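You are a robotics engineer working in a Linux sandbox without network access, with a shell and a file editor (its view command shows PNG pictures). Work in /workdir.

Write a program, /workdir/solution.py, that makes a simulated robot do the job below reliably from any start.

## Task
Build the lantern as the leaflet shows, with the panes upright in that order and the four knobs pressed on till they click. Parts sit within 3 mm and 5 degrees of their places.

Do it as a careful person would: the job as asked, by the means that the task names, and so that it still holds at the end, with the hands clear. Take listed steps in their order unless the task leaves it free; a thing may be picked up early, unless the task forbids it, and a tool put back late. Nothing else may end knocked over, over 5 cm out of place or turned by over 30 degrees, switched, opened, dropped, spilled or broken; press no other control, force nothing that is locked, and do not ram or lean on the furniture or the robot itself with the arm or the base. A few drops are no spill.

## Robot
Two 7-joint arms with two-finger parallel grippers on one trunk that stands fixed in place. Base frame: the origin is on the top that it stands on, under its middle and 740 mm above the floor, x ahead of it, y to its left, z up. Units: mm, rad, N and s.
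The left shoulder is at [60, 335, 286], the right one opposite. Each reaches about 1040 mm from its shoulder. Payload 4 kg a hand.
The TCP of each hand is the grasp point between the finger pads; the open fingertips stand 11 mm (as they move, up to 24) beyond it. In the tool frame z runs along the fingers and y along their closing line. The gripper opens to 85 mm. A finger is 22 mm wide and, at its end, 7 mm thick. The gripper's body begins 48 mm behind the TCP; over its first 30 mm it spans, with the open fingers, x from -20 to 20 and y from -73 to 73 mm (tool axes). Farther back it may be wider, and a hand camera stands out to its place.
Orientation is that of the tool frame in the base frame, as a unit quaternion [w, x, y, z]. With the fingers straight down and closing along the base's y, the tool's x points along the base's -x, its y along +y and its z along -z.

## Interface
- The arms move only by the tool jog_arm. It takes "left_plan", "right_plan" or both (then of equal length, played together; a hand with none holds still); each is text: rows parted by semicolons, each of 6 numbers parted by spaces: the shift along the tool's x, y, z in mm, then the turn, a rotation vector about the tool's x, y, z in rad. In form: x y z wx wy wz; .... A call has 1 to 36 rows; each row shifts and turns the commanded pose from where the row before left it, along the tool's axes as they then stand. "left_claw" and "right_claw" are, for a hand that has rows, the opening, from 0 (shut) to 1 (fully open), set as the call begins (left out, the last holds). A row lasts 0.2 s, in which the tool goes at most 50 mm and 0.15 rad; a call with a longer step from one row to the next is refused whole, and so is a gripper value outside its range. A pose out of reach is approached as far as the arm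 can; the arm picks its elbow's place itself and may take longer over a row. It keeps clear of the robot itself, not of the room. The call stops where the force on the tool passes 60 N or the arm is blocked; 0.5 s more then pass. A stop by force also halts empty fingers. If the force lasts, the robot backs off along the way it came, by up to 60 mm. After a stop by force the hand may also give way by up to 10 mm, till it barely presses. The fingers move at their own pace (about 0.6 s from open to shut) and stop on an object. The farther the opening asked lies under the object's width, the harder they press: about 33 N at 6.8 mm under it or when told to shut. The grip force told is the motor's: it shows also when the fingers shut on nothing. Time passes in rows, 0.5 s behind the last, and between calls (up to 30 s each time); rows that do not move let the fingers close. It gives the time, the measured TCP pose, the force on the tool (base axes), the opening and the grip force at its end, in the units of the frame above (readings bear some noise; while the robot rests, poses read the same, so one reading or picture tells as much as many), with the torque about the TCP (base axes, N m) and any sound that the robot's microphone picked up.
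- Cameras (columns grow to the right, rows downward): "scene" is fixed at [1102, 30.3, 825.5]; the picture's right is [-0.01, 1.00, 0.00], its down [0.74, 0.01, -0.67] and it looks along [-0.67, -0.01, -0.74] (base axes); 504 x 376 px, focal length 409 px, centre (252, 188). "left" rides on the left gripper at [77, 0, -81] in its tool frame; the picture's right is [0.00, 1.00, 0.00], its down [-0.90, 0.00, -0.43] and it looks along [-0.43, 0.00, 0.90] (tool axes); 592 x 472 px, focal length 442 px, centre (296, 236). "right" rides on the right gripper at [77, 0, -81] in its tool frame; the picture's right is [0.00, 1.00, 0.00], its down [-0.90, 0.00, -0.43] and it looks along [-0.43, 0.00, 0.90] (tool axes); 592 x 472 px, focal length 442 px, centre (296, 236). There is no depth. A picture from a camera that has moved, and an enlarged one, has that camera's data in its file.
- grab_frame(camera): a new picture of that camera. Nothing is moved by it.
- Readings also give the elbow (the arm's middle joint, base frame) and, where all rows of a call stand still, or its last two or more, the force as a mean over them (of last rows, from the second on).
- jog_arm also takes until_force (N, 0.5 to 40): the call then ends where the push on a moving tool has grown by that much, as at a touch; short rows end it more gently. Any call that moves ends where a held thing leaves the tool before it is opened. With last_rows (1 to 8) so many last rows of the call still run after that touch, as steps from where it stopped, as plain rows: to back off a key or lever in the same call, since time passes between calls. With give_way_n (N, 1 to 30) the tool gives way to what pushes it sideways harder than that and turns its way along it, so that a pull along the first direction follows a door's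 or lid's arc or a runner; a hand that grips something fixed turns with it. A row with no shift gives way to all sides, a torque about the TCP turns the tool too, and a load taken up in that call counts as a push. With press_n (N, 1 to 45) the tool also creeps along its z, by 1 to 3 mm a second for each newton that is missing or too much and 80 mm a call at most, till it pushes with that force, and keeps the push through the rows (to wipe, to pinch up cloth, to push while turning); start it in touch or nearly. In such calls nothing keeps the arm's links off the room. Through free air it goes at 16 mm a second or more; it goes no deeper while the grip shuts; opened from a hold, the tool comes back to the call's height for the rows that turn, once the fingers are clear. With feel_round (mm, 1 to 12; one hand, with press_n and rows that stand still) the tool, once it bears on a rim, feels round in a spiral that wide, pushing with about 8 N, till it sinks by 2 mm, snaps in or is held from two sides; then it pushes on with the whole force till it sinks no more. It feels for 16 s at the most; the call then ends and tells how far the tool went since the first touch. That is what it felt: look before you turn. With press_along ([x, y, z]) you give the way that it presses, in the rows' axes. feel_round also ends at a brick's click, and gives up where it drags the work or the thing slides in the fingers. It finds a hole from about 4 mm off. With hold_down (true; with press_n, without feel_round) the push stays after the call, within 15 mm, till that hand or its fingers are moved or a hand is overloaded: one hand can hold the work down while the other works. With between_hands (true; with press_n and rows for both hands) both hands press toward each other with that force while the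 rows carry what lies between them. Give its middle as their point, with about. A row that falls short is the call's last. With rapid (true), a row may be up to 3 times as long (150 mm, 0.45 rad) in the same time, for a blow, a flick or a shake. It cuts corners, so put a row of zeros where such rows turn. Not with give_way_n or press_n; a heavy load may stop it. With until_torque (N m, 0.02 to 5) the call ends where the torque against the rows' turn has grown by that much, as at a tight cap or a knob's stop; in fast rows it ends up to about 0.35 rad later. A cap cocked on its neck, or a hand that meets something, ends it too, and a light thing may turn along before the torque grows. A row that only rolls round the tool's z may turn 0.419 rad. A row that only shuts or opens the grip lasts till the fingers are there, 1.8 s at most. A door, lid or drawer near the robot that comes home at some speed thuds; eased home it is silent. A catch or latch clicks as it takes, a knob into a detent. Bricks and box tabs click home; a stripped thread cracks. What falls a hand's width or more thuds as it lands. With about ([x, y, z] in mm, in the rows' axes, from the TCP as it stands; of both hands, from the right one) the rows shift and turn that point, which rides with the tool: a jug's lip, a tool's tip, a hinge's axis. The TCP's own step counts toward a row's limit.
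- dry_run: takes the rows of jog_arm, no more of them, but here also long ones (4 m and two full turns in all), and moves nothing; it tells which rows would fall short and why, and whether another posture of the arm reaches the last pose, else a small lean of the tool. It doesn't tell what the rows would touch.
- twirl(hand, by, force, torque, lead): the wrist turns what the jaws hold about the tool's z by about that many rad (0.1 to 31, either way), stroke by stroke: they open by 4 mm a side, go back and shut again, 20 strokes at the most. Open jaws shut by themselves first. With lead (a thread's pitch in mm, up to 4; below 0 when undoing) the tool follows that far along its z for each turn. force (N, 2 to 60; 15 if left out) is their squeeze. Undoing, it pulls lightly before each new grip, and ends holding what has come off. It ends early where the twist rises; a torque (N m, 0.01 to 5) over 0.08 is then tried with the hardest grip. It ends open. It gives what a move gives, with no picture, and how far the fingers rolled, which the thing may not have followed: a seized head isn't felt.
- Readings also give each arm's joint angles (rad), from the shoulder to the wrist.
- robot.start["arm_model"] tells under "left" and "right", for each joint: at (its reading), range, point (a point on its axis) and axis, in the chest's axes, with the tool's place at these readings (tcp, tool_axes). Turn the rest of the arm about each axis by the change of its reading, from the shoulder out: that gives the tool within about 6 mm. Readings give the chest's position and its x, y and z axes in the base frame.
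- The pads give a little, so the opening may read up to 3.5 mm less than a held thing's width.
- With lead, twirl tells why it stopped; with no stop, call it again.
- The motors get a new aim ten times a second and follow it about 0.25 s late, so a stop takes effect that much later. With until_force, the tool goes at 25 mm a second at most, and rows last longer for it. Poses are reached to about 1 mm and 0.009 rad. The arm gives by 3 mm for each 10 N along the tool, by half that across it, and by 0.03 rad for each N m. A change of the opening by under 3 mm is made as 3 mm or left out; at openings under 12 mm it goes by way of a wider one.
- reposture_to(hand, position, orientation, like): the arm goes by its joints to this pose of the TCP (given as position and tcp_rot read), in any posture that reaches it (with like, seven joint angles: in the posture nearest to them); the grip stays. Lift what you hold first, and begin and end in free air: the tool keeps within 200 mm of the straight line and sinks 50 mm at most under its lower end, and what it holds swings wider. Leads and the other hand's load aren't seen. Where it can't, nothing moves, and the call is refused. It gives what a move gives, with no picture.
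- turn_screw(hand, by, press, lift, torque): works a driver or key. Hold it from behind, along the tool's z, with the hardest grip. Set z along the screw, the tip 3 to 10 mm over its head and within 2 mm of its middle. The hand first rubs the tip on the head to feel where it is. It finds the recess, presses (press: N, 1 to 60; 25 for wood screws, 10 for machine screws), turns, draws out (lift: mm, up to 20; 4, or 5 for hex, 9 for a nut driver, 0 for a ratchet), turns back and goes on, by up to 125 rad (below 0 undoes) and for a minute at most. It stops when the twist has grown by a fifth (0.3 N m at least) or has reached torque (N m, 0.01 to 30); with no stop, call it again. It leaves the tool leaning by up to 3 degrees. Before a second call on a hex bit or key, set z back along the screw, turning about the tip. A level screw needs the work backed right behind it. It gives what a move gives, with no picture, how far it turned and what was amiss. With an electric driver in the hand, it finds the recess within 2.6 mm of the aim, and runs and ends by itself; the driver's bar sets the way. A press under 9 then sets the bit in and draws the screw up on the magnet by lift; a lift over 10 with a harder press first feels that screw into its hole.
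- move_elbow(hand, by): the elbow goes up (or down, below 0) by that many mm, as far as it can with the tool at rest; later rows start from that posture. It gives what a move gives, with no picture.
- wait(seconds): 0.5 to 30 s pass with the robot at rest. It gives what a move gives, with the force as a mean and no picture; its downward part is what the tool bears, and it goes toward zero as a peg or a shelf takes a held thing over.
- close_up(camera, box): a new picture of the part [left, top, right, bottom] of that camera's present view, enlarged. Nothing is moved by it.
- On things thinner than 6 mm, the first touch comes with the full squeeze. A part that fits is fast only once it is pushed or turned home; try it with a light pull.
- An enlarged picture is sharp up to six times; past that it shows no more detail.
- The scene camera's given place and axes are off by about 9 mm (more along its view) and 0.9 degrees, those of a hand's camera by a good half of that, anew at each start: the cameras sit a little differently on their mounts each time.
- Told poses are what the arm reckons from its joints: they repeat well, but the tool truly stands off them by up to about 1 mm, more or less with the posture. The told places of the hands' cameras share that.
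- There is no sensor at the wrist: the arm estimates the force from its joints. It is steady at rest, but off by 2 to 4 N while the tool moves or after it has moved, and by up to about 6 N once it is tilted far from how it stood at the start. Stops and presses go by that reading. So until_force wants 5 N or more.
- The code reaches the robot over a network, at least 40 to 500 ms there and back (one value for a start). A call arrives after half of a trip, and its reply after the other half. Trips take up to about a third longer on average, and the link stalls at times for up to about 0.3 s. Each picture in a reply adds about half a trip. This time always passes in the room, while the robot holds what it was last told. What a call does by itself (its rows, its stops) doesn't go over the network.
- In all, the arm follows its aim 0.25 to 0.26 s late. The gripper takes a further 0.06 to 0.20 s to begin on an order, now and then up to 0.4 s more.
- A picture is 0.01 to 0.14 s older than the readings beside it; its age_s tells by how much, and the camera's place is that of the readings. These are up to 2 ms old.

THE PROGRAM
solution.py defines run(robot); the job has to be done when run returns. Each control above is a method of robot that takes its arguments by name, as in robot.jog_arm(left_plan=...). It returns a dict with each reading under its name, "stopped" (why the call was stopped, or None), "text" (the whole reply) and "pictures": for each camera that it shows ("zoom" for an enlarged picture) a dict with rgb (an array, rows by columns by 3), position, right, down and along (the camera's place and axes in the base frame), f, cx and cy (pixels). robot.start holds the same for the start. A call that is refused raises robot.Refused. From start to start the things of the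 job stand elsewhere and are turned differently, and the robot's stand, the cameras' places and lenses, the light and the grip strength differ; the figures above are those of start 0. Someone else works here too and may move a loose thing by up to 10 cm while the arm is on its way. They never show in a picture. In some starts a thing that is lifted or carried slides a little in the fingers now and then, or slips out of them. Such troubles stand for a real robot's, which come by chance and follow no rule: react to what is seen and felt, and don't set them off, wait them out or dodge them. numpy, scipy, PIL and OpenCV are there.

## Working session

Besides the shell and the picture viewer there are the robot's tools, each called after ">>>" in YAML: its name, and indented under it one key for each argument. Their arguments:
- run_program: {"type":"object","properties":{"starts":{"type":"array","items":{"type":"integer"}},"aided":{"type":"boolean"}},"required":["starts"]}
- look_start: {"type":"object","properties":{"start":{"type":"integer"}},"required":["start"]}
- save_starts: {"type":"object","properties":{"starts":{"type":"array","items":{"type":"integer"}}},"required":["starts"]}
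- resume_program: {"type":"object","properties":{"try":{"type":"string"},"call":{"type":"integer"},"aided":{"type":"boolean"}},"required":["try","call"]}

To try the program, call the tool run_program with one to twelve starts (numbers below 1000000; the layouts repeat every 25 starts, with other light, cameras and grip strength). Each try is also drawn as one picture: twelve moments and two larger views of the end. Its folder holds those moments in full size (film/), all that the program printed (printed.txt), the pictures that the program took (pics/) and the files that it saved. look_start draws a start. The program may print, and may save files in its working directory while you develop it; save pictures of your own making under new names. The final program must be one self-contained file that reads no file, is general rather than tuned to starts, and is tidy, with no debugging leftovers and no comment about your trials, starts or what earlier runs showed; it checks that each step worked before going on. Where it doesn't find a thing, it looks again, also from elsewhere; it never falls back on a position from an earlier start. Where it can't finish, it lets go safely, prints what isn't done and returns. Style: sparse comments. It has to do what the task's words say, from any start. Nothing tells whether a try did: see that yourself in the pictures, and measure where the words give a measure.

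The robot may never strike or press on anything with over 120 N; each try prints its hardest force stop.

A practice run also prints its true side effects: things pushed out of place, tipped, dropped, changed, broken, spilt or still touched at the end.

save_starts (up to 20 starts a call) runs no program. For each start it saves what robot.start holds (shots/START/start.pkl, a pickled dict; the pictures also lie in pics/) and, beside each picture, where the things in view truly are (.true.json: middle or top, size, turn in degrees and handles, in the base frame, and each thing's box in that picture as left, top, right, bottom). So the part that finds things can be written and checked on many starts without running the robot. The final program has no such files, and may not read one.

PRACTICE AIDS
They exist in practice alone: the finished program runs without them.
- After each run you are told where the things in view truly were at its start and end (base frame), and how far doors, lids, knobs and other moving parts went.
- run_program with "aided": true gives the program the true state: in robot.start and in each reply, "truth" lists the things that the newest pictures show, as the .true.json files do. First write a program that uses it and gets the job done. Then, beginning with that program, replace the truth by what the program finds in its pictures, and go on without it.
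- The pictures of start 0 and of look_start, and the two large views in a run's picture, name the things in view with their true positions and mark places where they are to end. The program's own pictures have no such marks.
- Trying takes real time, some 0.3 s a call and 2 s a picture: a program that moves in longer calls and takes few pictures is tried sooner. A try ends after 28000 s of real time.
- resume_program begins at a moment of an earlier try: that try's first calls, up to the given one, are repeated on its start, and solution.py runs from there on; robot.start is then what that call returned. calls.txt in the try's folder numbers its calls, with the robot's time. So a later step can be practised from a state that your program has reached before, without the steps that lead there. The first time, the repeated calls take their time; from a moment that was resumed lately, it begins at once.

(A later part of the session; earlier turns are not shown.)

```bash
cd /workdir && cat src/e_bench.py
```

```text
# ---------------------------------------------------------------- finding things

def look_alikes(shape):
    """The poses, in its own frame, for which a part is easily mistaken."""
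    core = Z * shape.inside[:, 2].mean()
    if shape is POST:
        turns = [q.R @ turn(X * flip) for q in QUARTERS for flip in (0, np.pi)]
    elif shape is KNOB:
        turns = [swing(Z, np.array(axis)) for axis in itertools.product((0, 1, -1), repeat=3) if any(axis)]
    elif shape.name == 'lantern':
        turns = [q.R for q in QUARTERS]
    elif shape in PANES:
        turns = [tilted(angle).R for angle in (0, 90, 180, 270)]
    else:
        turns = [np.eye(3)] + [turn(X * np.pi)] * (shape is TEALIGHT)
    poses = [Pose(core - R @ core, R) for R in turns]
    return (poses + [Pose(Z * by) for by in (-17, -9, 9, 17) if shape is POST]
            + [poses[1].shifted((x, 0, z)) for x, z in 12 * CORNERS if shape in PANES])


def headroom(thing, others):
    """How far the thing floats over what could bear it, or below 0 how far it is sunk in; a tenon doesn't count."""
    hull = thing.shape.hull
    return gaps(thing.pose @ hull[hull[:, 2] >= 0], others).min()


def likeliest(guesses, views, others):
    """Fits each guess to the views, the better ones again. Gives the best and the share of its edges that match."""
    def improve(guess, scale):
        twists, reach = (loose(2, 220 / guess.shape.radius), 5) if guess.shape in STEPS else (level(5, 2, 1), 12)
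        share = fit([guess], views, twists * scale, reach * scale, others)
        unborne = np.clip(abs(headroom(guess, others)) - 3, 0, 8)
        grooves = grooved(guess, views, others) if guess.shape is POST else 0
        motif = upright_motif(guess, views, others) if guess.shape in MARKS else 0
        return share + 0.5 * filled(guess, views, others) + grooves + 0.3 * motif - 0.03 * unborne, share, guess

    if not guesses:
        return None, 0.0
    for scale, keep in ((1, 8), (0.7, 4), (0.45, 2), (0.3, 1)):
        results = sorted((improve(guess, scale) for guess in guesses), key=lambda result: -result[0])[:keep]
        guesses = [guess for _, _, guess in results]
    return guesses[0], results[0][1]


def identify(guess, proposals, views, others):
    """As likeliest, but it goes on with fresh proposals, and poses like the best one, till the match is good."""
    shape = guess.shape
    best, share = likeliest([guess] + proposals(2), views, others)
    for count in (0, 0, 6, 0, 6, 0):
        changes = look_alikes(shape) + [Pose(shape.centre).twisted(twist) @ Pose(-shape.centre)
                                        for twist in rng.normal(0, 6, (4 * count, 6)) / np.repeat([1, 0.6 * shape.radius], 3)]
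        rivals = [Thing(shape, best.pose @ change) for change in changes]
        rivals += [Thing(shape, Pose(best.centre - shape.centre))] * (shape in (KNOB, TEALIGHT))
        for rival in rivals * (shape in (KNOB, TEALIGHT)):
            rival.pose = rival.pose.shifted(-Z * np.clip(headroom(rival, others), -10, 10))
        before = share
        best, share = likeliest([best] + rivals + (proposals(count) if count else []), views, others)
        hopeless = share < 0.5 and filled(best, views, others) < 0.3
        if hopeless or shape not in STEPS or (0.72 if shape in PANES + [FRAME] else 0.57) < share < before + 0.04:
            break
    return best, share


class Bench:
    """What is known of the table, and the looking that keeps it true."""

    def __init__(self, robot):
        self.arms = [Arm(robot, 'right'), Arm(robot, 'left')]
        self.scene = Camera(robot, 'scene')
        self.things, self.built, self.boards, self.easel = [], [], [], []  # the easel is the leaflet and its stand
        self.picture, self.views = None, []  # of the whole table, and of the thing last inspected
        self.unknown = 280.0  # how high things may stand that have not been found yet
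        self.berths = {arm: self.berth(arm) for arm in self.arms}

    def trunk(self):
        return [rod(47, 0, 340, *arm.chain.foot[:2]) for arm in self.arms] + [rod(55, 0, 120), rod(36, 0, 700)]

    def others(self, *things):
        return solids_of([t for t in self.things if t not in things])

    def obstacles(self, *things):
        idle = [s for arm in self.arms if arm is not self.arm for s in arm.solids()]
        roof = [box((0, -700, -1), (1200, 700, self.unknown))]
        return self.others(self.arm.load, *things) + self.trunk() + idle + roof

    def overview(self, points=None, border=15.0):
        view = self.scene.shoot(points, border)
        view.blockers = [s for arm in self.arms for s in arm.solids()]
        return view

    def home(self, arm, reach=450, angle=0.5):
        return arm.chain.from_polar([reach, angle * np.sign(arm.chain.foot[1]), 400, 0, 0, 0])

    def berth(self, arm):
        """Where the arm waits: at home, or farther aside if it would hide much from the scene camera there."""
        poses = self.home(arm), self.home(arm, 330, 1.35)
        shown = [self.scene.sight.without(arm.solids(pose)).layer('open').mean() for pose in poses]
        return poses[int(shown[1] > 1.12 * shown[0])]

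    def rise(self, arm):
        high = arm.chain.from_polar(arm.chain.raised(arm.chain.polar(arm.tool), 400))
        arm.retreat(Z, -arm.tool.z)
        arm.glide(high, 40, 0)

    def unfold(self):
        for arm in self.arms:
            self.rise(arm)
        for arm in self.arms[::-1]:
            arm.reposture(self.home(arm))

    def straighten(self, tolerance):
        """Where the joints have wandered from the plain posture, goes home and takes that again. Tells whether it did."""
        arm = self.arm
        if abs(arm.joints - arm.chain.sketch(arm.tool)[2])[:6].max() < tolerance:
            return False
        if not arm.travel(self.home(arm), self.obstacles()):
            self.rise(arm)
        arm.reposture(self.home(arm))
        return True

    def travel(self, goal, width=None):
        def arrives():
            return self.arm.travel(goal, self.obstacles(), width)

        return arrives() or (self.straighten(0.6) and arrives())

    def go(self, goal, width=None):
        if not self.travel(goal, width):
            raise Trouble(f'the {self.arm.name} arm found no free way')

    def use(self, arm):
        if arm is not self.arm:
            self.go(self.berths[self.arm])
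            self.arm = arm
        if not arm.calibrated:
            self.calibrate()

    def turn_to(self, point):
        """Takes the right arm, unless the point is far from it and much nearer to the left one."""
        right, left = (norm(flat(point) - arm.chain.foot) for arm in self.arms)
        self.use(self.arms[int(right > max(left, 700) + 90)])

    def vantage(self, point, distance, spin=0, lean=0, aside=0.0):
        """The tool's pose from which its camera sees the point, a little aside of the picture's middle."""
        R = turn(Z * bearing(point - self.arm.chain.foot)) @ turn(Y * lean * DEG) @ turn(Z * spin * DEG) @ HAND_DOWN
        return Pose(point - R @ (LENS @ (distance * unit(np.array([aside, -0.12, 1])))), R)

    def can_stand(self, tool):
        solids = self.obstacles()
        return clearance(self.arm.bulk(FULL_OPEN), tool, solids) > 25 and self.arm.chain.reaches(tool, solids)

    def view_from(self, tools, points=None, border=25.0):
        """A picture from the first of the tool's poses that the arm can take, in a list; else an empty list."""
        for tool in itertools.islice(filter(self.can_stand, tools), 5):
            if self.travel(tool, None if self.arm.load else FULL_OPEN):
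                return [self.arm.look(points, border).without(self.arm.load.solids if self.arm.load else [])]
        return []

    def views_of(self, thing, count, border=25.0):
        """Pictures of the thing from different sides, with as little as possible in the way."""
        arm, views, centre = self.arm, [], thing.centre
        points = thing.pose @ thing.shape.inside[:30]
        near = [s for s in self.others(thing) + self.trunk() if s.distance(centre[None])[0] < 150]
        hand = finger_solids(arm.width) + Thing(arm.load.shape, arm.grip).solids if arm.load else finger_solids(FULL_OPEN)
        distance = 130 + 1.7 * (thing.shape.radius + border)
        choices = []
        for farther, *angles in itertools.product((1, 1.25, 1.6), (0, -50, 50, -100, 100, 180), (0, -20, 20, -40), (0, -0.36, 0.36)):
            tool = self.vantage(centre, distance * farther, *angles)
            sight = arm.sight(tool)
            covered = hidden(points, sight.pose.p, near + [s.at(tool) for s in hand]).mean()
            edge_on = max(0, 1 - np.linalg.svd(np.cross(points - points.mean(0), unit(centre - sight.pose.p)))[1][1] / 50)
            unseen = covered + edge_on - sight.shows(thing.corners, 15).mean()
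            choices.append((3 * farther + 6 * unseen + 0.3 * arm.chain.effort(tool), tool))

        def cost(choice):
            own, tool = choice
            alike = sum(max(0, 1 - between(tool @ LENS.p - centre, v.pose.p - centre) / (38 * DEG)) for v in views)
            return own + 6 * alike + twist_between(tool, arm.aim) + norm(tool.p - arm.aim.p) / 1000

        for _ in range(count):
            views += self.view_from([tool for _, tool in sorted(choices, key=cost)], thing.corners, border)
        return views

    def rests(self, shape):
        """The ways in which a loose part may lie on the mat, a board or the lantern."""
        floors = [0, 9, 16, DECK] + [DECK + BODY + FRAME_THICK] * (len(self.built) > 5)
        turns = [turn(X * lean * DEG) for lean in ((0, 0, 0, 45) if shape is FRAME else (0, 0, 45, 90, 90, 140))]
        turns += [turn(X * lean * DEG) @ tilted(90).R for lean in (0, 45) if shape in PANES]
        return [Pose(Z * (floor - (shape.hull @ R[2]).min()), R) for R in turns for floor in floors]

    def vacant(self, points, *things):
        return (gaps(points + Z * 0.1, self.others(*things, *self.boards) + self.trunk(), 5) > 1) & (points[:, 0] > -60)

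    def could_lie(self, shape, points, *things):
        """Whether a thing not yet accounted for could have its middle at these points."""
        propped = gaps(points, self.others(*things), shape.radius) < np.minimum(shape.radius, points[:, 2] - 1)
        return self.vacant(points, *things) & (propped | (points[:, 2] < 30) | (shape not in STEPS))

    def by_lantern(self, thing, within=100):
        return norm(flat(thing.centre - self.built[0].centre)) < within

    def by_easel(self, thing):
        return any(solid.distance(thing.centre[None])[0] < 45 for solid in solids_of(self.easel))

    def is_real(self, fitted, share, guess):
        """Whether a thing that was fitted to the last views in place of a guess, with this share of its edges, is there."""
        shape, views, others = fitted.shape, self.views, self.others(guess)
        if share < {BASE: 0.51, KNOB: 0.51, TEALIGHT: 0.56 if self.by_easel(fitted) else 0.45}.get(shape, 0.42):
            return False
        if shape in STEPS and self.vacant(fitted.pose @ shape.inside + Z * 2, guess).mean() < 0.4:
            return False
        if shape in (KNOB, TEALIGHT):
            shown, whole = (sum(len(visible([fitted], view, solids)) for view in views) for solids in (others, []))
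            printed = fitted.centre[2] > 19 and gaps(fitted.centre[None], solids_of(self.easel[:1]))[0] < 12
            if printed or shown < 0.4 * whole:
                return False
        # Glare can bleach a thing; then its edges have to speak for it, or the scene camera.
        return (filled(fitted, views, others) > (0.15 if share > 0.68 else 0.35) or (share > 0.72 and shape.colour == 'brown')
                or (share > 0.62 and filled(fitted, [self.overview(fitted.corners)], others) > 0.6))

    def inspect(self, thing, ways=None, border=25.0, again=True):
        """Looks closely where the thing is thought to be and settles its pose. Tells whether it is there."""
        def allowed(points):
            return (norm(points - core, axis=1) < border + 0.5 * shape.radius) & self.could_lie(shape, points, thing)

        def proposals(keep):
            return propose(shape, views, ways or self.rests(shape), allowed, keep, 0 if ways else 1.5)

        shape, core, others = thing.shape, thing.pose @ thing.shape.inside.mean(0), self.others(thing)
        count = 1 if not self.arm.calibrated else 3 if shape in (KNOB, POST) or thing.lean > 30 * DEG else 2
        self.views = views = self.views_of(thing, count, border)
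        if not views:
            return False
        if self.arm.calibrated:
            best, share = identify(Thing(shape, thing.pose), proposals, views, others)
        else:
            (best,), share = max((locate([t], views[0], others) for t in [thing] + proposals(2)), key=lambda result: result[1])
        cut_off = norm(best.centre - thing.centre) > 12 and not all(view.shows(best.corners).all() for view in views)
        if again and cut_off and not ways and filled(best, views, others) > 0.3:
            thing.pose = best.pose
            return self.inspect(thing, ways, border, False)
        if not self.is_real(best, share, thing):
            return False
        if shape in (TEALIGHT, KNOB) and best.lean < 7 * DEG:
            displace([best], Pose(best.centre, swing(best.pose.z, Z)) @ Pose(-best.centre))
        if shape in PANES:
            best.pose = best.pose.shifted(-Z * np.clip(headroom(best, solids_of(self.boards)), -2, 0) * (best.lean > 30 * DEG))
            best.pose = best.pose @ UPENDED if best.lean > 165 * DEG else best.pose
        thing.pose = best.pose if self.arm.calibrated else standing(flat(best.pose.p), bearing(best.pose.x))
        return True

    def glance(self, point):
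        return self.view_from(self.vantage(point, far, 0, lean) for far in (480, 580, 400) for lean in (0, -20, -40))

    def glances(self, near):
        """Fresh pictures, first round the given places and then of the whole table."""
        for point in near:
            yield self.views_of(Thing(KNOB, Pose(flat(point) + Z * 16)), 2, 160)
        yield [self.overview()]
        foot = self.arm.chain.foot
        points = [foot + reach * heading(-angle * DEG * np.sign(foot[1]))
                  for reach, angle in ((200, 0), (200, 70), (450, 55), (450, 25), (450, -5), (750, 5), (750, 25), (750, 45))]
        points += [stand.pose @ np.array([x, 165, 0]) for stand in self.easel[1:] for x in (-200, 0, 200)]
        for point in sorted(points, key=lambda point: min((norm(point - place) for place in near), default=0)):
            yield self.glance(point)

    def sightings(self, shape, views, keep, ways=None):
        """Where the views suggest a thing of this shape that is not accounted for yet."""
        def allowed(points):
            by_the_work = not (ways and self.built) or norm(flat(points - self.built[0].centre), axis=1) < 500
            return self.could_lie(shape, points) & (inset(points, table) > -30) & by_the_work

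        table = table_outline([self.scene.sight] + views)
        floors = [t for t in self.things if t.shape.colour in ('board', 'brown') and t.shape.colour != shape.colour]
        known = [s.grown(2) for s in self.others(*floors) + self.trunk()]
        known += [s.grown(18) for s in solids_of(self.easel[1:]) if shape is not KNOB]
        return propose(shape, [v.without(known, None if ways else table) for v in views], ways or self.rests(shape), allowed, keep)

    def find(self, shape, views=(), near=(), ways=None):
        """Finds a thing of this shape that is not accounted for yet."""
        def merit(thing, pictures):
            best, share = likeliest(copies([thing]), pictures, self.others())
            return share + 0.5 * filled(best, pictures, self.others())

        def unchecked(thing):
            return sum(norm(thing.centre - point) < 25 for point in checked) < 2

        def candidates():
            """The likely ones of each picture at once, the doubtful ones last."""
            doubtful = {}
            for pictures in itertools.chain([list(views)], self.glances(near)):
                things = filter(unchecked, self.sightings(shape, pictures, 2 if ways else 7, ways))
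                marks = {thing: 1 if ways else merit(thing, pictures) for thing in things}
                for thing in sorted(marks, key=marks.get, reverse=True)[:2]:
                    if marks[thing] > 0.68:
                        yield thing
                    else:
                        doubtful[thing] = marks[thing]
            yield from itertools.islice(filter(unchecked, sorted(doubtful, key=doubtful.get, reverse=True)), 8)

        checked = []
        for candidate in candidates():
            checked.append(candidate.centre)
            if self.inspect(candidate, ways, 40):
                self.things.append(candidate)
                return candidate
        raise Trouble(f'no {shape.name} was found')

    def relocate(self):
        """Finds the lantern again after it was moved."""
        base, unknown = self.built[0], self.unknown
        shape = assembly('lantern', 'brown', copies(self.built, base.pose.inv()))
        top = shape.corners[:, 2].max()
        if self.arm.tool.p[2] < top + 20:
            self.glance(base.centre)
        self.things, self.unknown = [t for t in self.things if t not in self.built], max(unknown, top)
        try:
            found = self.find(shape, [self.overview(base.corners, 150)], [base.centre], [Pose()])
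            self.things.remove(found)
            displace(self.built, found.pose @ base.pose.inv())
        finally:
            self.things += self.built
            self.unknown = unknown

    def calibrate(self):
        """Measures the hand camera's mount on the lantern."""
        arm, base = self.arm, self.built[0]
        corners = np.vstack([t.corners for t in self.built])
        middle, close = flat(base.centre) + Z * corners[:, 2].mean(), 235 + corners[:, 2].max()
        views = []
        for spin, aside, farther in ((0, -0.36, 120), (0, 0.36, 120), (110, 0, 0), (40, -0.2, 0), (-40, 0.2, 0), (-110, 0, 0)):
            ways = itertools.product((0, -15, -30, -45), (0, 50, 100, 150))
            views += self.view_from((self.vantage(middle, close + farther + more, spin, lean, aside) for lean, more in ways), corners)
        for _ in range(2):
            misses = calibrate(arm.camera, self.built, views, self.others(*self.built))
        if misses is None or len(misses) < 5 or misses.max() > 0.9:
            arm.camera.mount = Pose()
            self.relocate()
            raise Trouble(f'the {arm.name} camera could not be measured')
        arm.calibrated = True

    def add_rack(self, shape, picture):
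        rack = self.find(shape, [picture], ways=[Pose()])
        rack.shape = POST_BOARD if shape is POST_RACK else PANE_BOARD
        self.boards.append(rack)
        return rack.pose

    def add_leaflet(self, views, elsewhere=()):
        """Finds the leaflet on its stand, which faces the work."""
        self.things, self.easel = [t for t in self.things if t not in self.easel], []
        for pictures in itertools.chain([views], elsewhere):
            guesses = [likeliest([t], pictures, [])[0] for t in self.sightings(LEAFLET, pictures, 8, [LEAFLET_REST])
                       if flat(self.built[0].centre - t.centre) @ t.pose.z > 0 and filled(t, pictures) > 0.42]
            leaflet = max(guesses, key=lambda t: likeness(LEAFLET, t.pose, pictures) + filled(t, pictures), default=None)
            if leaflet and likeness(LEAFLET, leaflet.pose, pictures) > 0.55:
                self.easel = [leaflet, Thing(STAND, leaflet.pose @ LEAFLET_REST.inv())]
                self.things += self.easel
                return leaflet
        raise Trouble('no leaflet was found')

    def survey(self):
        self.travel(self.berths[self.arm])
        self.things, self.built, self.boards, self.easel, self.unknown = [], [], [], [], 280.0
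        self.picture = picture = self.overview()
        base = self.find(BASE, [picture], ways=[Pose()])
        self.built.append(base)
        orient(picture, base)
        leaflet = self.add_leaflet([picture], self.glances([]))
        above = self.glance(leaflet.centre)
        self.add_leaflet([picture] + above)
        self.unknown = 125.0
        self.calibrate()
        orient(picture, base)
        self.add_leaflet([picture] + above)

        pose = self.add_rack(PANE_RACK, picture)
        orders = [[Thing(shape, pose @ slot) for shape, slot in zip(PANES, slots)] for slots in itertools.permutations(SLOTS)]
        self.things += max(orders, key=lambda panes: sum(filled(t, self.views) for t in panes))
        self.things += self.sightings(FRAME, self.views + [picture], 1)
        pose = self.add_rack(POST_RACK, picture)
        self.things += [Thing(POST, pose @ hole) for hole in HOLES]
        align(picture, self.things, 4, 0.2)
        self.things += self.sightings(TEALIGHT, self.views + [picture], 1)
        self.things += self.sightings(KNOB, self.views, 4)
        self.unknown = 0.0
```

```bash
cd /workdir && cat src/f_plan.py; cat build.py; cat dev_run.py; cat t229.py
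```

```text
# ---------------------------------------------------------------- planning a grasp

Grasp = namedtuple('Grasp', 'hand width exact')  # hand: the tool in the part's frame
Choice = namedtuple('Choice', 'cost pose opening')
Plan = namedtuple('Plan', 'cost arm grasp pose opening')
TOUCH = Grasp(Pose(Z * fingertip(0), HAND_DOWN), 0, True)  # with the shut fingertips


def symmetries(shape):
    return spins({TEALIGHT: 36, KNOB: 36, POST: 1, FRAME: 4}.get(shape, 2))


def pinches(sites, width, depths, most_tilt, exact=True, asides=(0, -2.5, 2.5, -5, 5, -7, 7)):
    """Ways to close along the y of each (cost, site), with the fingertips so deep beyond it: costs and a batch of grasps."""
    tips = [(0.5 * rank + 0.12 * abs(aside), Pose((aside, 0, depth - fingertip(width))))
            for rank, depth in enumerate(depths) for aside in asides]
    turns = [tilted(180 + tilt) for tilt in np.arange(-most_tilt, most_tilt + 1, 7.5)]
    costs, hands = priced([(cost + more, site @ tilt @ tip) for cost, site in sites for tilt in turns for more, tip in tips])
    return costs, Grasp(hands, width, exact)


def by_edges(grasp):
    return grasp.width > 60


def priced(options):
    return np.array([cost for cost, _ in options], float), stack([pose for _, pose in options])


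@lru_cache
def grasps(shape):
    if shape is TEALIGHT:
        return [pinches([(0, Pose(Z * 11))], 37, (8, 5), 180)]
    if shape is KNOB:
        return [pinches([(0, Pose(Z * 13))], 19.4, (9, 6, 4), 180), pinches([(8, Pose(Z * 11))], 23, (7, 4), 60, False)]
    if shape is POST:
        sites = [(cost, Pose(Z * height) @ q) for cost, height in ((0, 84), (0.3, 60), (2, 35), (3, 12)) for q in QUARTERS]
        return [pinches(sites, 16, (18, 10, 6, 3.5), 150)]
    if shape is FRAME:
        return [pinches([(0, Pose((0, 44, 5)) @ half) for half in spins(2)], 24, (3.3, 1.8, 0.2, -1.3), 45)]
    faces = [(0, Pose(Z * 88)), (3, Pose((27, 0, 88))), (3, Pose((-27, 0, 88)))]
    edges = [(cost, Pose(Z * height) @ QUARTERS[1]) for cost, height in ((6, 89), (5, 50), (7, 70), (7, 30), (8, 12))]
    return [pinches(faces, 3, (20, 14, 8), 90), pinches(edges, 75, (-1.5,), 150, asides=(-11, 11))]


def room(tool, openings, solids):
    """The least gap round the fingers as they come to the pose, or 0 where the hand can't go."""
    poses = stack([tool, tool.shifted(-20 * tool.z), tool.shifted(-STANDOFF * tool.z), tool.shifted(30 * Z)])
    gap = clearance(dots(np.vstack([finger_points(width) for width in openings])), poses, solids).min()
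    return gap if gap > 1.2 and clearance(np.vstack([hand_balls(width) for width in openings]), poses, solids).min() > 3 else 0


def distances(points, solids):
    return np.min([s.distance(points) for s in solids], axis=0)


def slides(points, way, walls, table, spare):
    """Whether a body with these points can slide so far without nearing the walls or leaving the table."""
    spaces = [distances(points + way * k / 8, walls).min() for k in range(9)]
    return min(spaces) > min(spaces[0] - 1, spare) and inset(points + way, table).min() > spare


class Planner:
    """Chooses the arm, the grasp and the place for one part."""

    def __init__(self, part, solids, failures):
        self.part, self.failures = part, failures
        self.solids = solids  # for each arm, what it has to keep clear of

    def screen(self, arm, tools, width, bound=np.inf):
        """A lower limit to the cost of each pose of the tool; infinite where it is over the bound or plainly blocked."""
        failed = sum(np.maximum(1 - apart(tools, pose) / 80, 0) for pose in self.failures)
        costs = arm.chain.effort(tools) + 3 * failed * (failed + 1)
        costs[costs >= bound] = np.inf
        tips = dots([(11 * x, (width / 2 + y) * side, fingertip(width + 7)) for x, side in CORNERS for y in (3.5, 10.5)])
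        for balls in (tips, hand_balls(width + 7)[::-3]):
            left = np.isfinite(costs)
            costs[left] += np.where(clearance(balls, tools[left], self.solids[arm]) > 1.2, 0, np.inf)
        return costs

    def reaches(self, arm, tool):
        return all(arm.chain.reaches(tool.shifted(by), self.solids[arm]) for by in (0, -STANDOFF * tool.z, STANDOFF * Z))

    def cheapest(self, arm, grasp, costs, poses, bound=np.inf):
        """The cheapest of the part's poses in which the arm can hold it so, with room to open the fingers."""
        tools = poses @ grasp.hand
        costs = costs + self.screen(arm, tools, grasp.width, bound - costs)
        best = Choice(bound, None, None)
        for k, (extra, spare) in itertools.product(np.argsort(costs)[:40], ((0, 14), (1.5, 7))):
            opening = min(grasp.width + spare, FULL_OPEN)
            gap = costs[k] + extra < best.cost and room(tools[k], (grasp.width, opening), self.solids[arm])
            cost = costs[k] + extra + 0.3 * max(0, 3 - gap)
            if gap and cost < best.cost and self.reaches(arm, tools[k]):
                best = Choice(cost, poses[k], opening)
        return best

    def options(self, arms, places_for, poses):
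        """Each arm and grasp that may do, with a lower limit to what taking and placing the part costs."""
        shape = self.part.shape
        alike = symmetries(shape) + [UPENDED @ same for same in symmetries(shape) if shape in PANES and shape not in MARKS]
        for own, kind in grasps(shape):
            hands, width, exact = kind
            if poses and not exact:
                continue
            picks = poses or (self.part.pose if exact else Pose(self.part.centre - shape.centre)) @ stack(alike)
            costs, places = places_for(kind)
            placing = (costs + lean_cost(hands.z @ places.R[:, 2].T)).min(1, initial=np.inf)
            unhindered = clearance(hand_balls(width)[::-2], Pose(Z * 999) @ hands, solids_of([Thing(shape, Pose(Z * 999))])) > 2
            left = np.flatnonzero(np.isfinite(placing) & unhindered)
            for extra, arm in arms:
                taking = self.screen(arm, picks[None] @ hands[left, None], width).min(1)
                for k, cost in zip(left, taking):
                    if cost < np.inf:
                        yield extra + own[k], cost, placing[k], arm, Grasp(hands[k], width, exact), picks, (costs, places)

    def plan(self, arms, places_for, poses=None):
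        """Over the (cost, arm) choices, the best way to take the part where it lies (or in one of the poses), or None."""
        best, bound = None, np.inf
        for own, taking, placing, arm, grasp, picks, places in sorted(self.options(arms, places_for, poses), key=lambda o: sum(o[:3])):
            if own + taking + placing >= bound:
                break
            place = self.cheapest(arm, grasp, *places, bound - own - taking)
            pick = place.pose and self.cheapest(arm, grasp, 0, picks, bound - own - place.cost)
            if pick and pick.pose:
                best = Plan(own + pick.cost + place.cost, arm, grasp, pick.pose, pick.opening)
                bound = best.cost - (1.5 if poses else 0.2)
        return best

    def strokes(self, arms, points, way, afterwards):
        """Each arm that can set its shut fingertips on one of the (cost, point) and move them this way, with its pose."""
        turns = [a @ tilted(lean) @ b for lean in (0, 20, 25, 30, 40) for a in spins(24) for b in QUARTERS]
        costs, poses = priced([(cost, Pose(point) @ attitude) for cost, point in points for attitude in turns])
        for arm in arms:
            free = sum(afterwards.screen(arm, poses.shifted(way * k / 4) @ TOUCH.hand, 0) for k in range(1, 5)) < np.inf
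            pose = self.cheapest(arm, TOUCH, costs[free], poses[free]).pose
            if pose:
                yield arm, pose @ TOUCH.hand

    def drags(self, arms, table):
        """Each arm, pose of its fingers on the part and shift that would draw it into the open; the best first."""
        part = self.part
        floor = (part.pose @ part.shape.hull)[:, 2].min() + 4
        walls = [s for s in self.solids[arms[0]] if s.pose.p[2] + abs(s.pose.R[2]) @ s.half > floor]
        inside = part.pose @ part.shape.inside
        body = flat(inside) + Z * floor
        columns = np.vstack([part.centre, 0.3 * part.centre + 0.7 * inside[:8]])[:, None] + np.outer(np.arange(0, 30, 0.5), Z)
        tops = [column[np.argmax(gaps(column, part.solids) > 2)] for column in columns]
        ways = [way for way in (40 * heading(k * np.pi / 12) for k in range(24)) if slides(body, way, walls, table, 2)]
        for way in sorted(ways, key=lambda way: -np.minimum(distances(body + way, walls), 30).mean()):
            for arm, tool in self.strokes(arms, [(norm(top - part.centre) / 6, top) for top in tops], way, self):
                yield arm, tool, way
import sys,glob,base64,zlib
src=''.join(open(f).read() for f in sorted(glob.glob('src/*.py')))
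args=sys.argv[1:]
if args[:1]==['dev']:
    state=args[1:]; args=['dev_log.py','dev_run.py']
    src+='\n\nimport base64, zlib\nRESUME = '+('zlib.decompress(base64.b64decode(%r))'%base64.b64encode(zlib.compress(open(state[0],'rb').read())) if state else 'None')+'\n'
for f in args: src+='\n\n'+open(f).read()
open('solution.py','w').write(src)
compile(src,'solution.py','exec')
def _off(part, t):
    d = t.inv() @ part.pose
    return d.p, rotvec(d.R) / DEG
hook(Builder, 'plan', lambda r, b, p: r and note('plan', p.shape.name, r.arm.name, 'tilt', round(between(r.grasp.hand.z, -Z) / DEG), r.grasp.exact, r.grasp.hand.p, r.opening, r.arm.chain.polar(r.pose @ r.grasp.hand), 'cost', round(r.cost), [round(c) for c, _ in b.staging], 'cpu', round(time.process_time())))
hook(Builder, 'take', lambda r, b, p: note('took', desc(p), 'width', b.arm.width, b.arm.reply[b.arm.name + '_finger_force']))
hook(Builder, 'gauge', lambda r, b, v: note('  gauge', len(v), round(r, 2), (b.arm.grip @ b.grasp.hand) @ (Z * 12) - Z * 12, rotvec((b.arm.grip @ b.grasp.hand).R) / DEG))
_line_up = Builder.line_up
def line_up(b, p, t, d, tol):
    note('  off', *_off(p, t), 'drift', b.arm.drifts[-1], len(b.arm.drifts)); return _line_up(b, p, t, d, tol)
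Builder.line_up = line_up
hook(Builder, 'watch', lambda r, b, p, g: g and note('  watch', len(r), desc(g[0]), [round(fit(copies(g), [v], level(.01, .01, .01), 1, b.others(*g)), 2) for v in r]))
hook(Builder, 'lower', lambda r, b, p, t, d: note('  lower', r is None, *(_off(p, t) if r is None else [np.array([0, 0, r - d])])))
hook(globals(), 'likeliest_hole', lambda r, m, s: m and note('  hole', r, 'last miss', m[-1], 'sight', s))
hook(Builder, 'press', lambda r, b, *a: note('PRESSED', b.all_clicked()))
hook(Builder, 'put', lambda r, b, p: note('PUT', bool(r), desc(p), *_off(p, min(b.seats(p.shape), key=lambda s: apart(s, p.pose)))))
hook(Arm, 'jog', lambda r, a, p, w=None, **k: 'press_n' in k and note('  pressed', k['press_n'], a.tool.p, a.reply[a.name + '_wrist_force'], a.width))
hook(Arm, 'travel', lambda r, a, g, *x, **k: r and apart(a.tool, g) > 4 and note('  arrived off', a.tool.p - g.p, twist_between(a.tool, g)))
def _save(r, b, *a):
    S = dict(things=[(t.shape.name, t.pose.p, t.pose.R) for t in b.things], built=[b.things.index(t) for t in b.built], boards=[b.things.index(t) for t in b.boards], arm=b.arms.index(b.arm),
             arms=[(a.camera.mount.p, a.camera.mount.R, a.calibrated, a.offsets, a.aim.p, a.aim.R, {k: v for k, v in a.reply.items() if k != 'pictures'}) for a in b.arms], scene=(b.scene.mount.p, b.scene.mount.R), picture=b.picture.rgb,
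             start=b.arm.robot.start, calls=_state['calls'])
    pickle.dump(S, open('state%04d.pkl' % _state['calls'], 'wb')); note('STATE', len(b.built))
hook(Builder, 'mount', _save); hook(Bench, 'survey', _save)
_run = run
def run(robot):
    robot = Spy(robot)
    if RESUME:
        S = pickle.loads(RESUME); robot.start = S['start']; _state['calls'] = S['calls']
        def survey(b):
            names = {s.name: s for s in STEPS + PANES + [FRAME, KNOB] + [BASE, LEAFLET, STAND, POST_BOARD, PANE_BOARD]}
            b.things = [Thing(names[n], Pose(p, R)) for n, p, R in S['things']]
            b.built, b.boards, b.arm, b.unknown = [b.things[k] for k in S['built']], [b.things[k] for k in S['boards']], b.arms[S['arm']], 0
            b.easel = [t for t in b.things if t.shape in (LEAFLET, STAND)]
            if len(b.easel) < 2: b.easel.append(Thing(STAND, b.easel[0].pose @ LEAFLET_REST.inv())); b.things.append(b.easel[1])
            for a, (p, R, c, o, ap, aR, reply) in zip(b.arms, S['arms']):
                a.reply = reply
                a.camera.mount, a.calibrated, a.offsets, a.aim = Pose(p, R), c, o, Pose(ap, aR); a.read(reply); a.clicks = 0
            b.arm.clicks = max(0, sum(t.shape is KNOB for t in b.built) - 1)
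            b.scene.mount = Pose(*S['scene']); b.picture = b.scene.sight.without([]); b.picture.rgb = b.scene.balanced(S['picture']) if S['picture'].dtype == np.uint8 else S['picture']
        Builder.survey, Builder.unfold = survey, lambda b: None
    try: _run(robot)
    except Exception:
        import traceback; note(traceback.format_exc()); print(traceback.format_exc()[-700:])
    note('END cpu', time.process_time())
DROPS = {}
_travel = Arm.travel
def travel(a, goal, solids, *x, **k):
    share = a.load and DROPS.get(a.load.shape.name, []) and DROPS[a.load.shape.name].pop(0)
    if not share: return _travel(a, goal, solids, *x, **k)
    def jog(poses, width=None):
        n = max(1, int(share * len(poses))); Arm.jog(a, poses[:n]); note('TROUBLE TESTDROP', desc(a.load))
        Arm.jog(a, poses[n - 1:n] * 2 + poses[n:n + 2], a.width + 12); raise a.loss()
    a.jog = jog
    try: return _travel(a, goal, solids, *x, **k)
    finally: del a.jog
Arm.travel = travel
def _follows(ok, a, path, solids):
    q = a.joints
    for pose in path * bool(ok): q = a.chain.solve(q, pose)
    a.foreseen = q
hook(Arm, 'follows', _follows)
def _elbow(r, a, g, *x, **k):
    if r:
        d = norm(a.chain.forward(a.foreseen)[1][3] - a.chain.forward(a.joints)[1][3])
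        if d > 30: note('  elbow off', round(d), a.foreseen, a.joints)
hook(Arm, 'travel', _elbow)
_persist = Builder.persist
def persist(b, step, tries):
    def logged():
        try: return step()
        except Trouble: raise
        except Exception:
            import traceback; note('TROUBLE EXC', traceback.format_exc()[-900:].replace(chr(10), ' | ')); raise
    return _persist(b, logged, tries)
Builder.persist = persist
hook(Arm, 'reconcile', lambda r, a, v: len(a.offsets) % 10 or note('  lens', a.name, a.tool.local(v.told.p) - LENS.p, a.bias, a.tool.p - a.told - a.bias))
hook(Bench, 'is_real', lambda r, b, f, sh, g: f.shape in (KNOB, TEALIGHT) and note('  real', bool(r), desc(f), round(sh, 2), [sum(len(visible([f], v, o)) for v in b.views) for o in (b.others(g), [])]))
hook(Arm, 'set_width', lambda r, a, w: 30 < w < 36.5 and not a.load and a.squeeze > 0.5 and note('  gentle', round(w, 1), a.width, a.squeeze, bool(r)))
from tw import *
import json
cams={}
def pic(d,name):
    j=json.load(open(f'runs/{d}/pics/{name}.json')); j['rgb']=cv2.imread(f'runs/{d}/pics/{name}.png')[:,:,::-1]
    c='scene' if j['position'][2]>700 else 'left' if 'left' in name else 'right'
    return View(j,cams.setdefault(c,Cam0(c)))
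def lantern(pose,knobs=(0,2,3)):
    T=[Thing(BASE,pose),Thing(TEALIGHT,pose@TEALIGHT_SEAT)]+[Thing(POST,pose@s) for s in POST_SEATS]+[Thing(p,pose@s) for p,s in zip(PANES,PANE_SEATS)]
    return T+[Thing(FRAME,pose.shifted(Z*120))]+[Thing(KNOB,pose@KNOB_SEATS[k]) for k in knobs]
D='042_start229'
if __name__=='__main__':
    F=sorted((f.split('/')[-1][:-4] for f in glob.glob(f'runs/{D}/pics/*.png')),key=lambda f:int(f.split('_')[0])); print(F[:12])
    base=Thing(BASE,standing(np.array([460,-156,0.]),-7*DEG)); V=[pic(D,f) for f in F[3:9]]
    for _ in range(2): print(calibrate(cams['right'],[base],V))
    print(desc(base),cams['right'].mount.p)
    T=lantern(base.pose); ims=[]
    for n in ('842_right','951_right','970_right','990_right','1138_right','1150_right','1162_right','850_scene','1019_scene','1173_scene'):
        v=pic(D,n); best=max(((lambda t:(fit(t,[v],level(8,4),20),fit(t,[v],level(1,1),3),t)[1:])(copies(T)) for _ in range(5)),key=lambda r:r[0]); print(n,round(best[0],2),desc(best[1][0]))
        if 'scene' in n: ims.append(draw(v,best[1],k=2))
    for g in (('833_zoom','836_zoom','839_zoom'),('941_zoom','945_zoom','948_zoom'),('961_zoom','964_zoom','967_zoom'),('981_zoom','984_zoom','987_zoom'),('1129_zoom','1132_zoom','1135_zoom'),('1141_zoom','1144_zoom','1147_zoom'),('1153_zoom','1156_zoom','1159_zoom')):
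        V=[pic(D,n) for n in g]; P=propose(KNOB,V,[Pose(Z*9,turn(X*1.5))],lambda p:p[:,0]>0,2,1.5)
        k,s=identify(P[0],lambda n:[],V,[]); print(g[0],desc(k),k.pose.z.round(2),round(s,2))
    mont(ims,'v/a.png',3,660,500)
```

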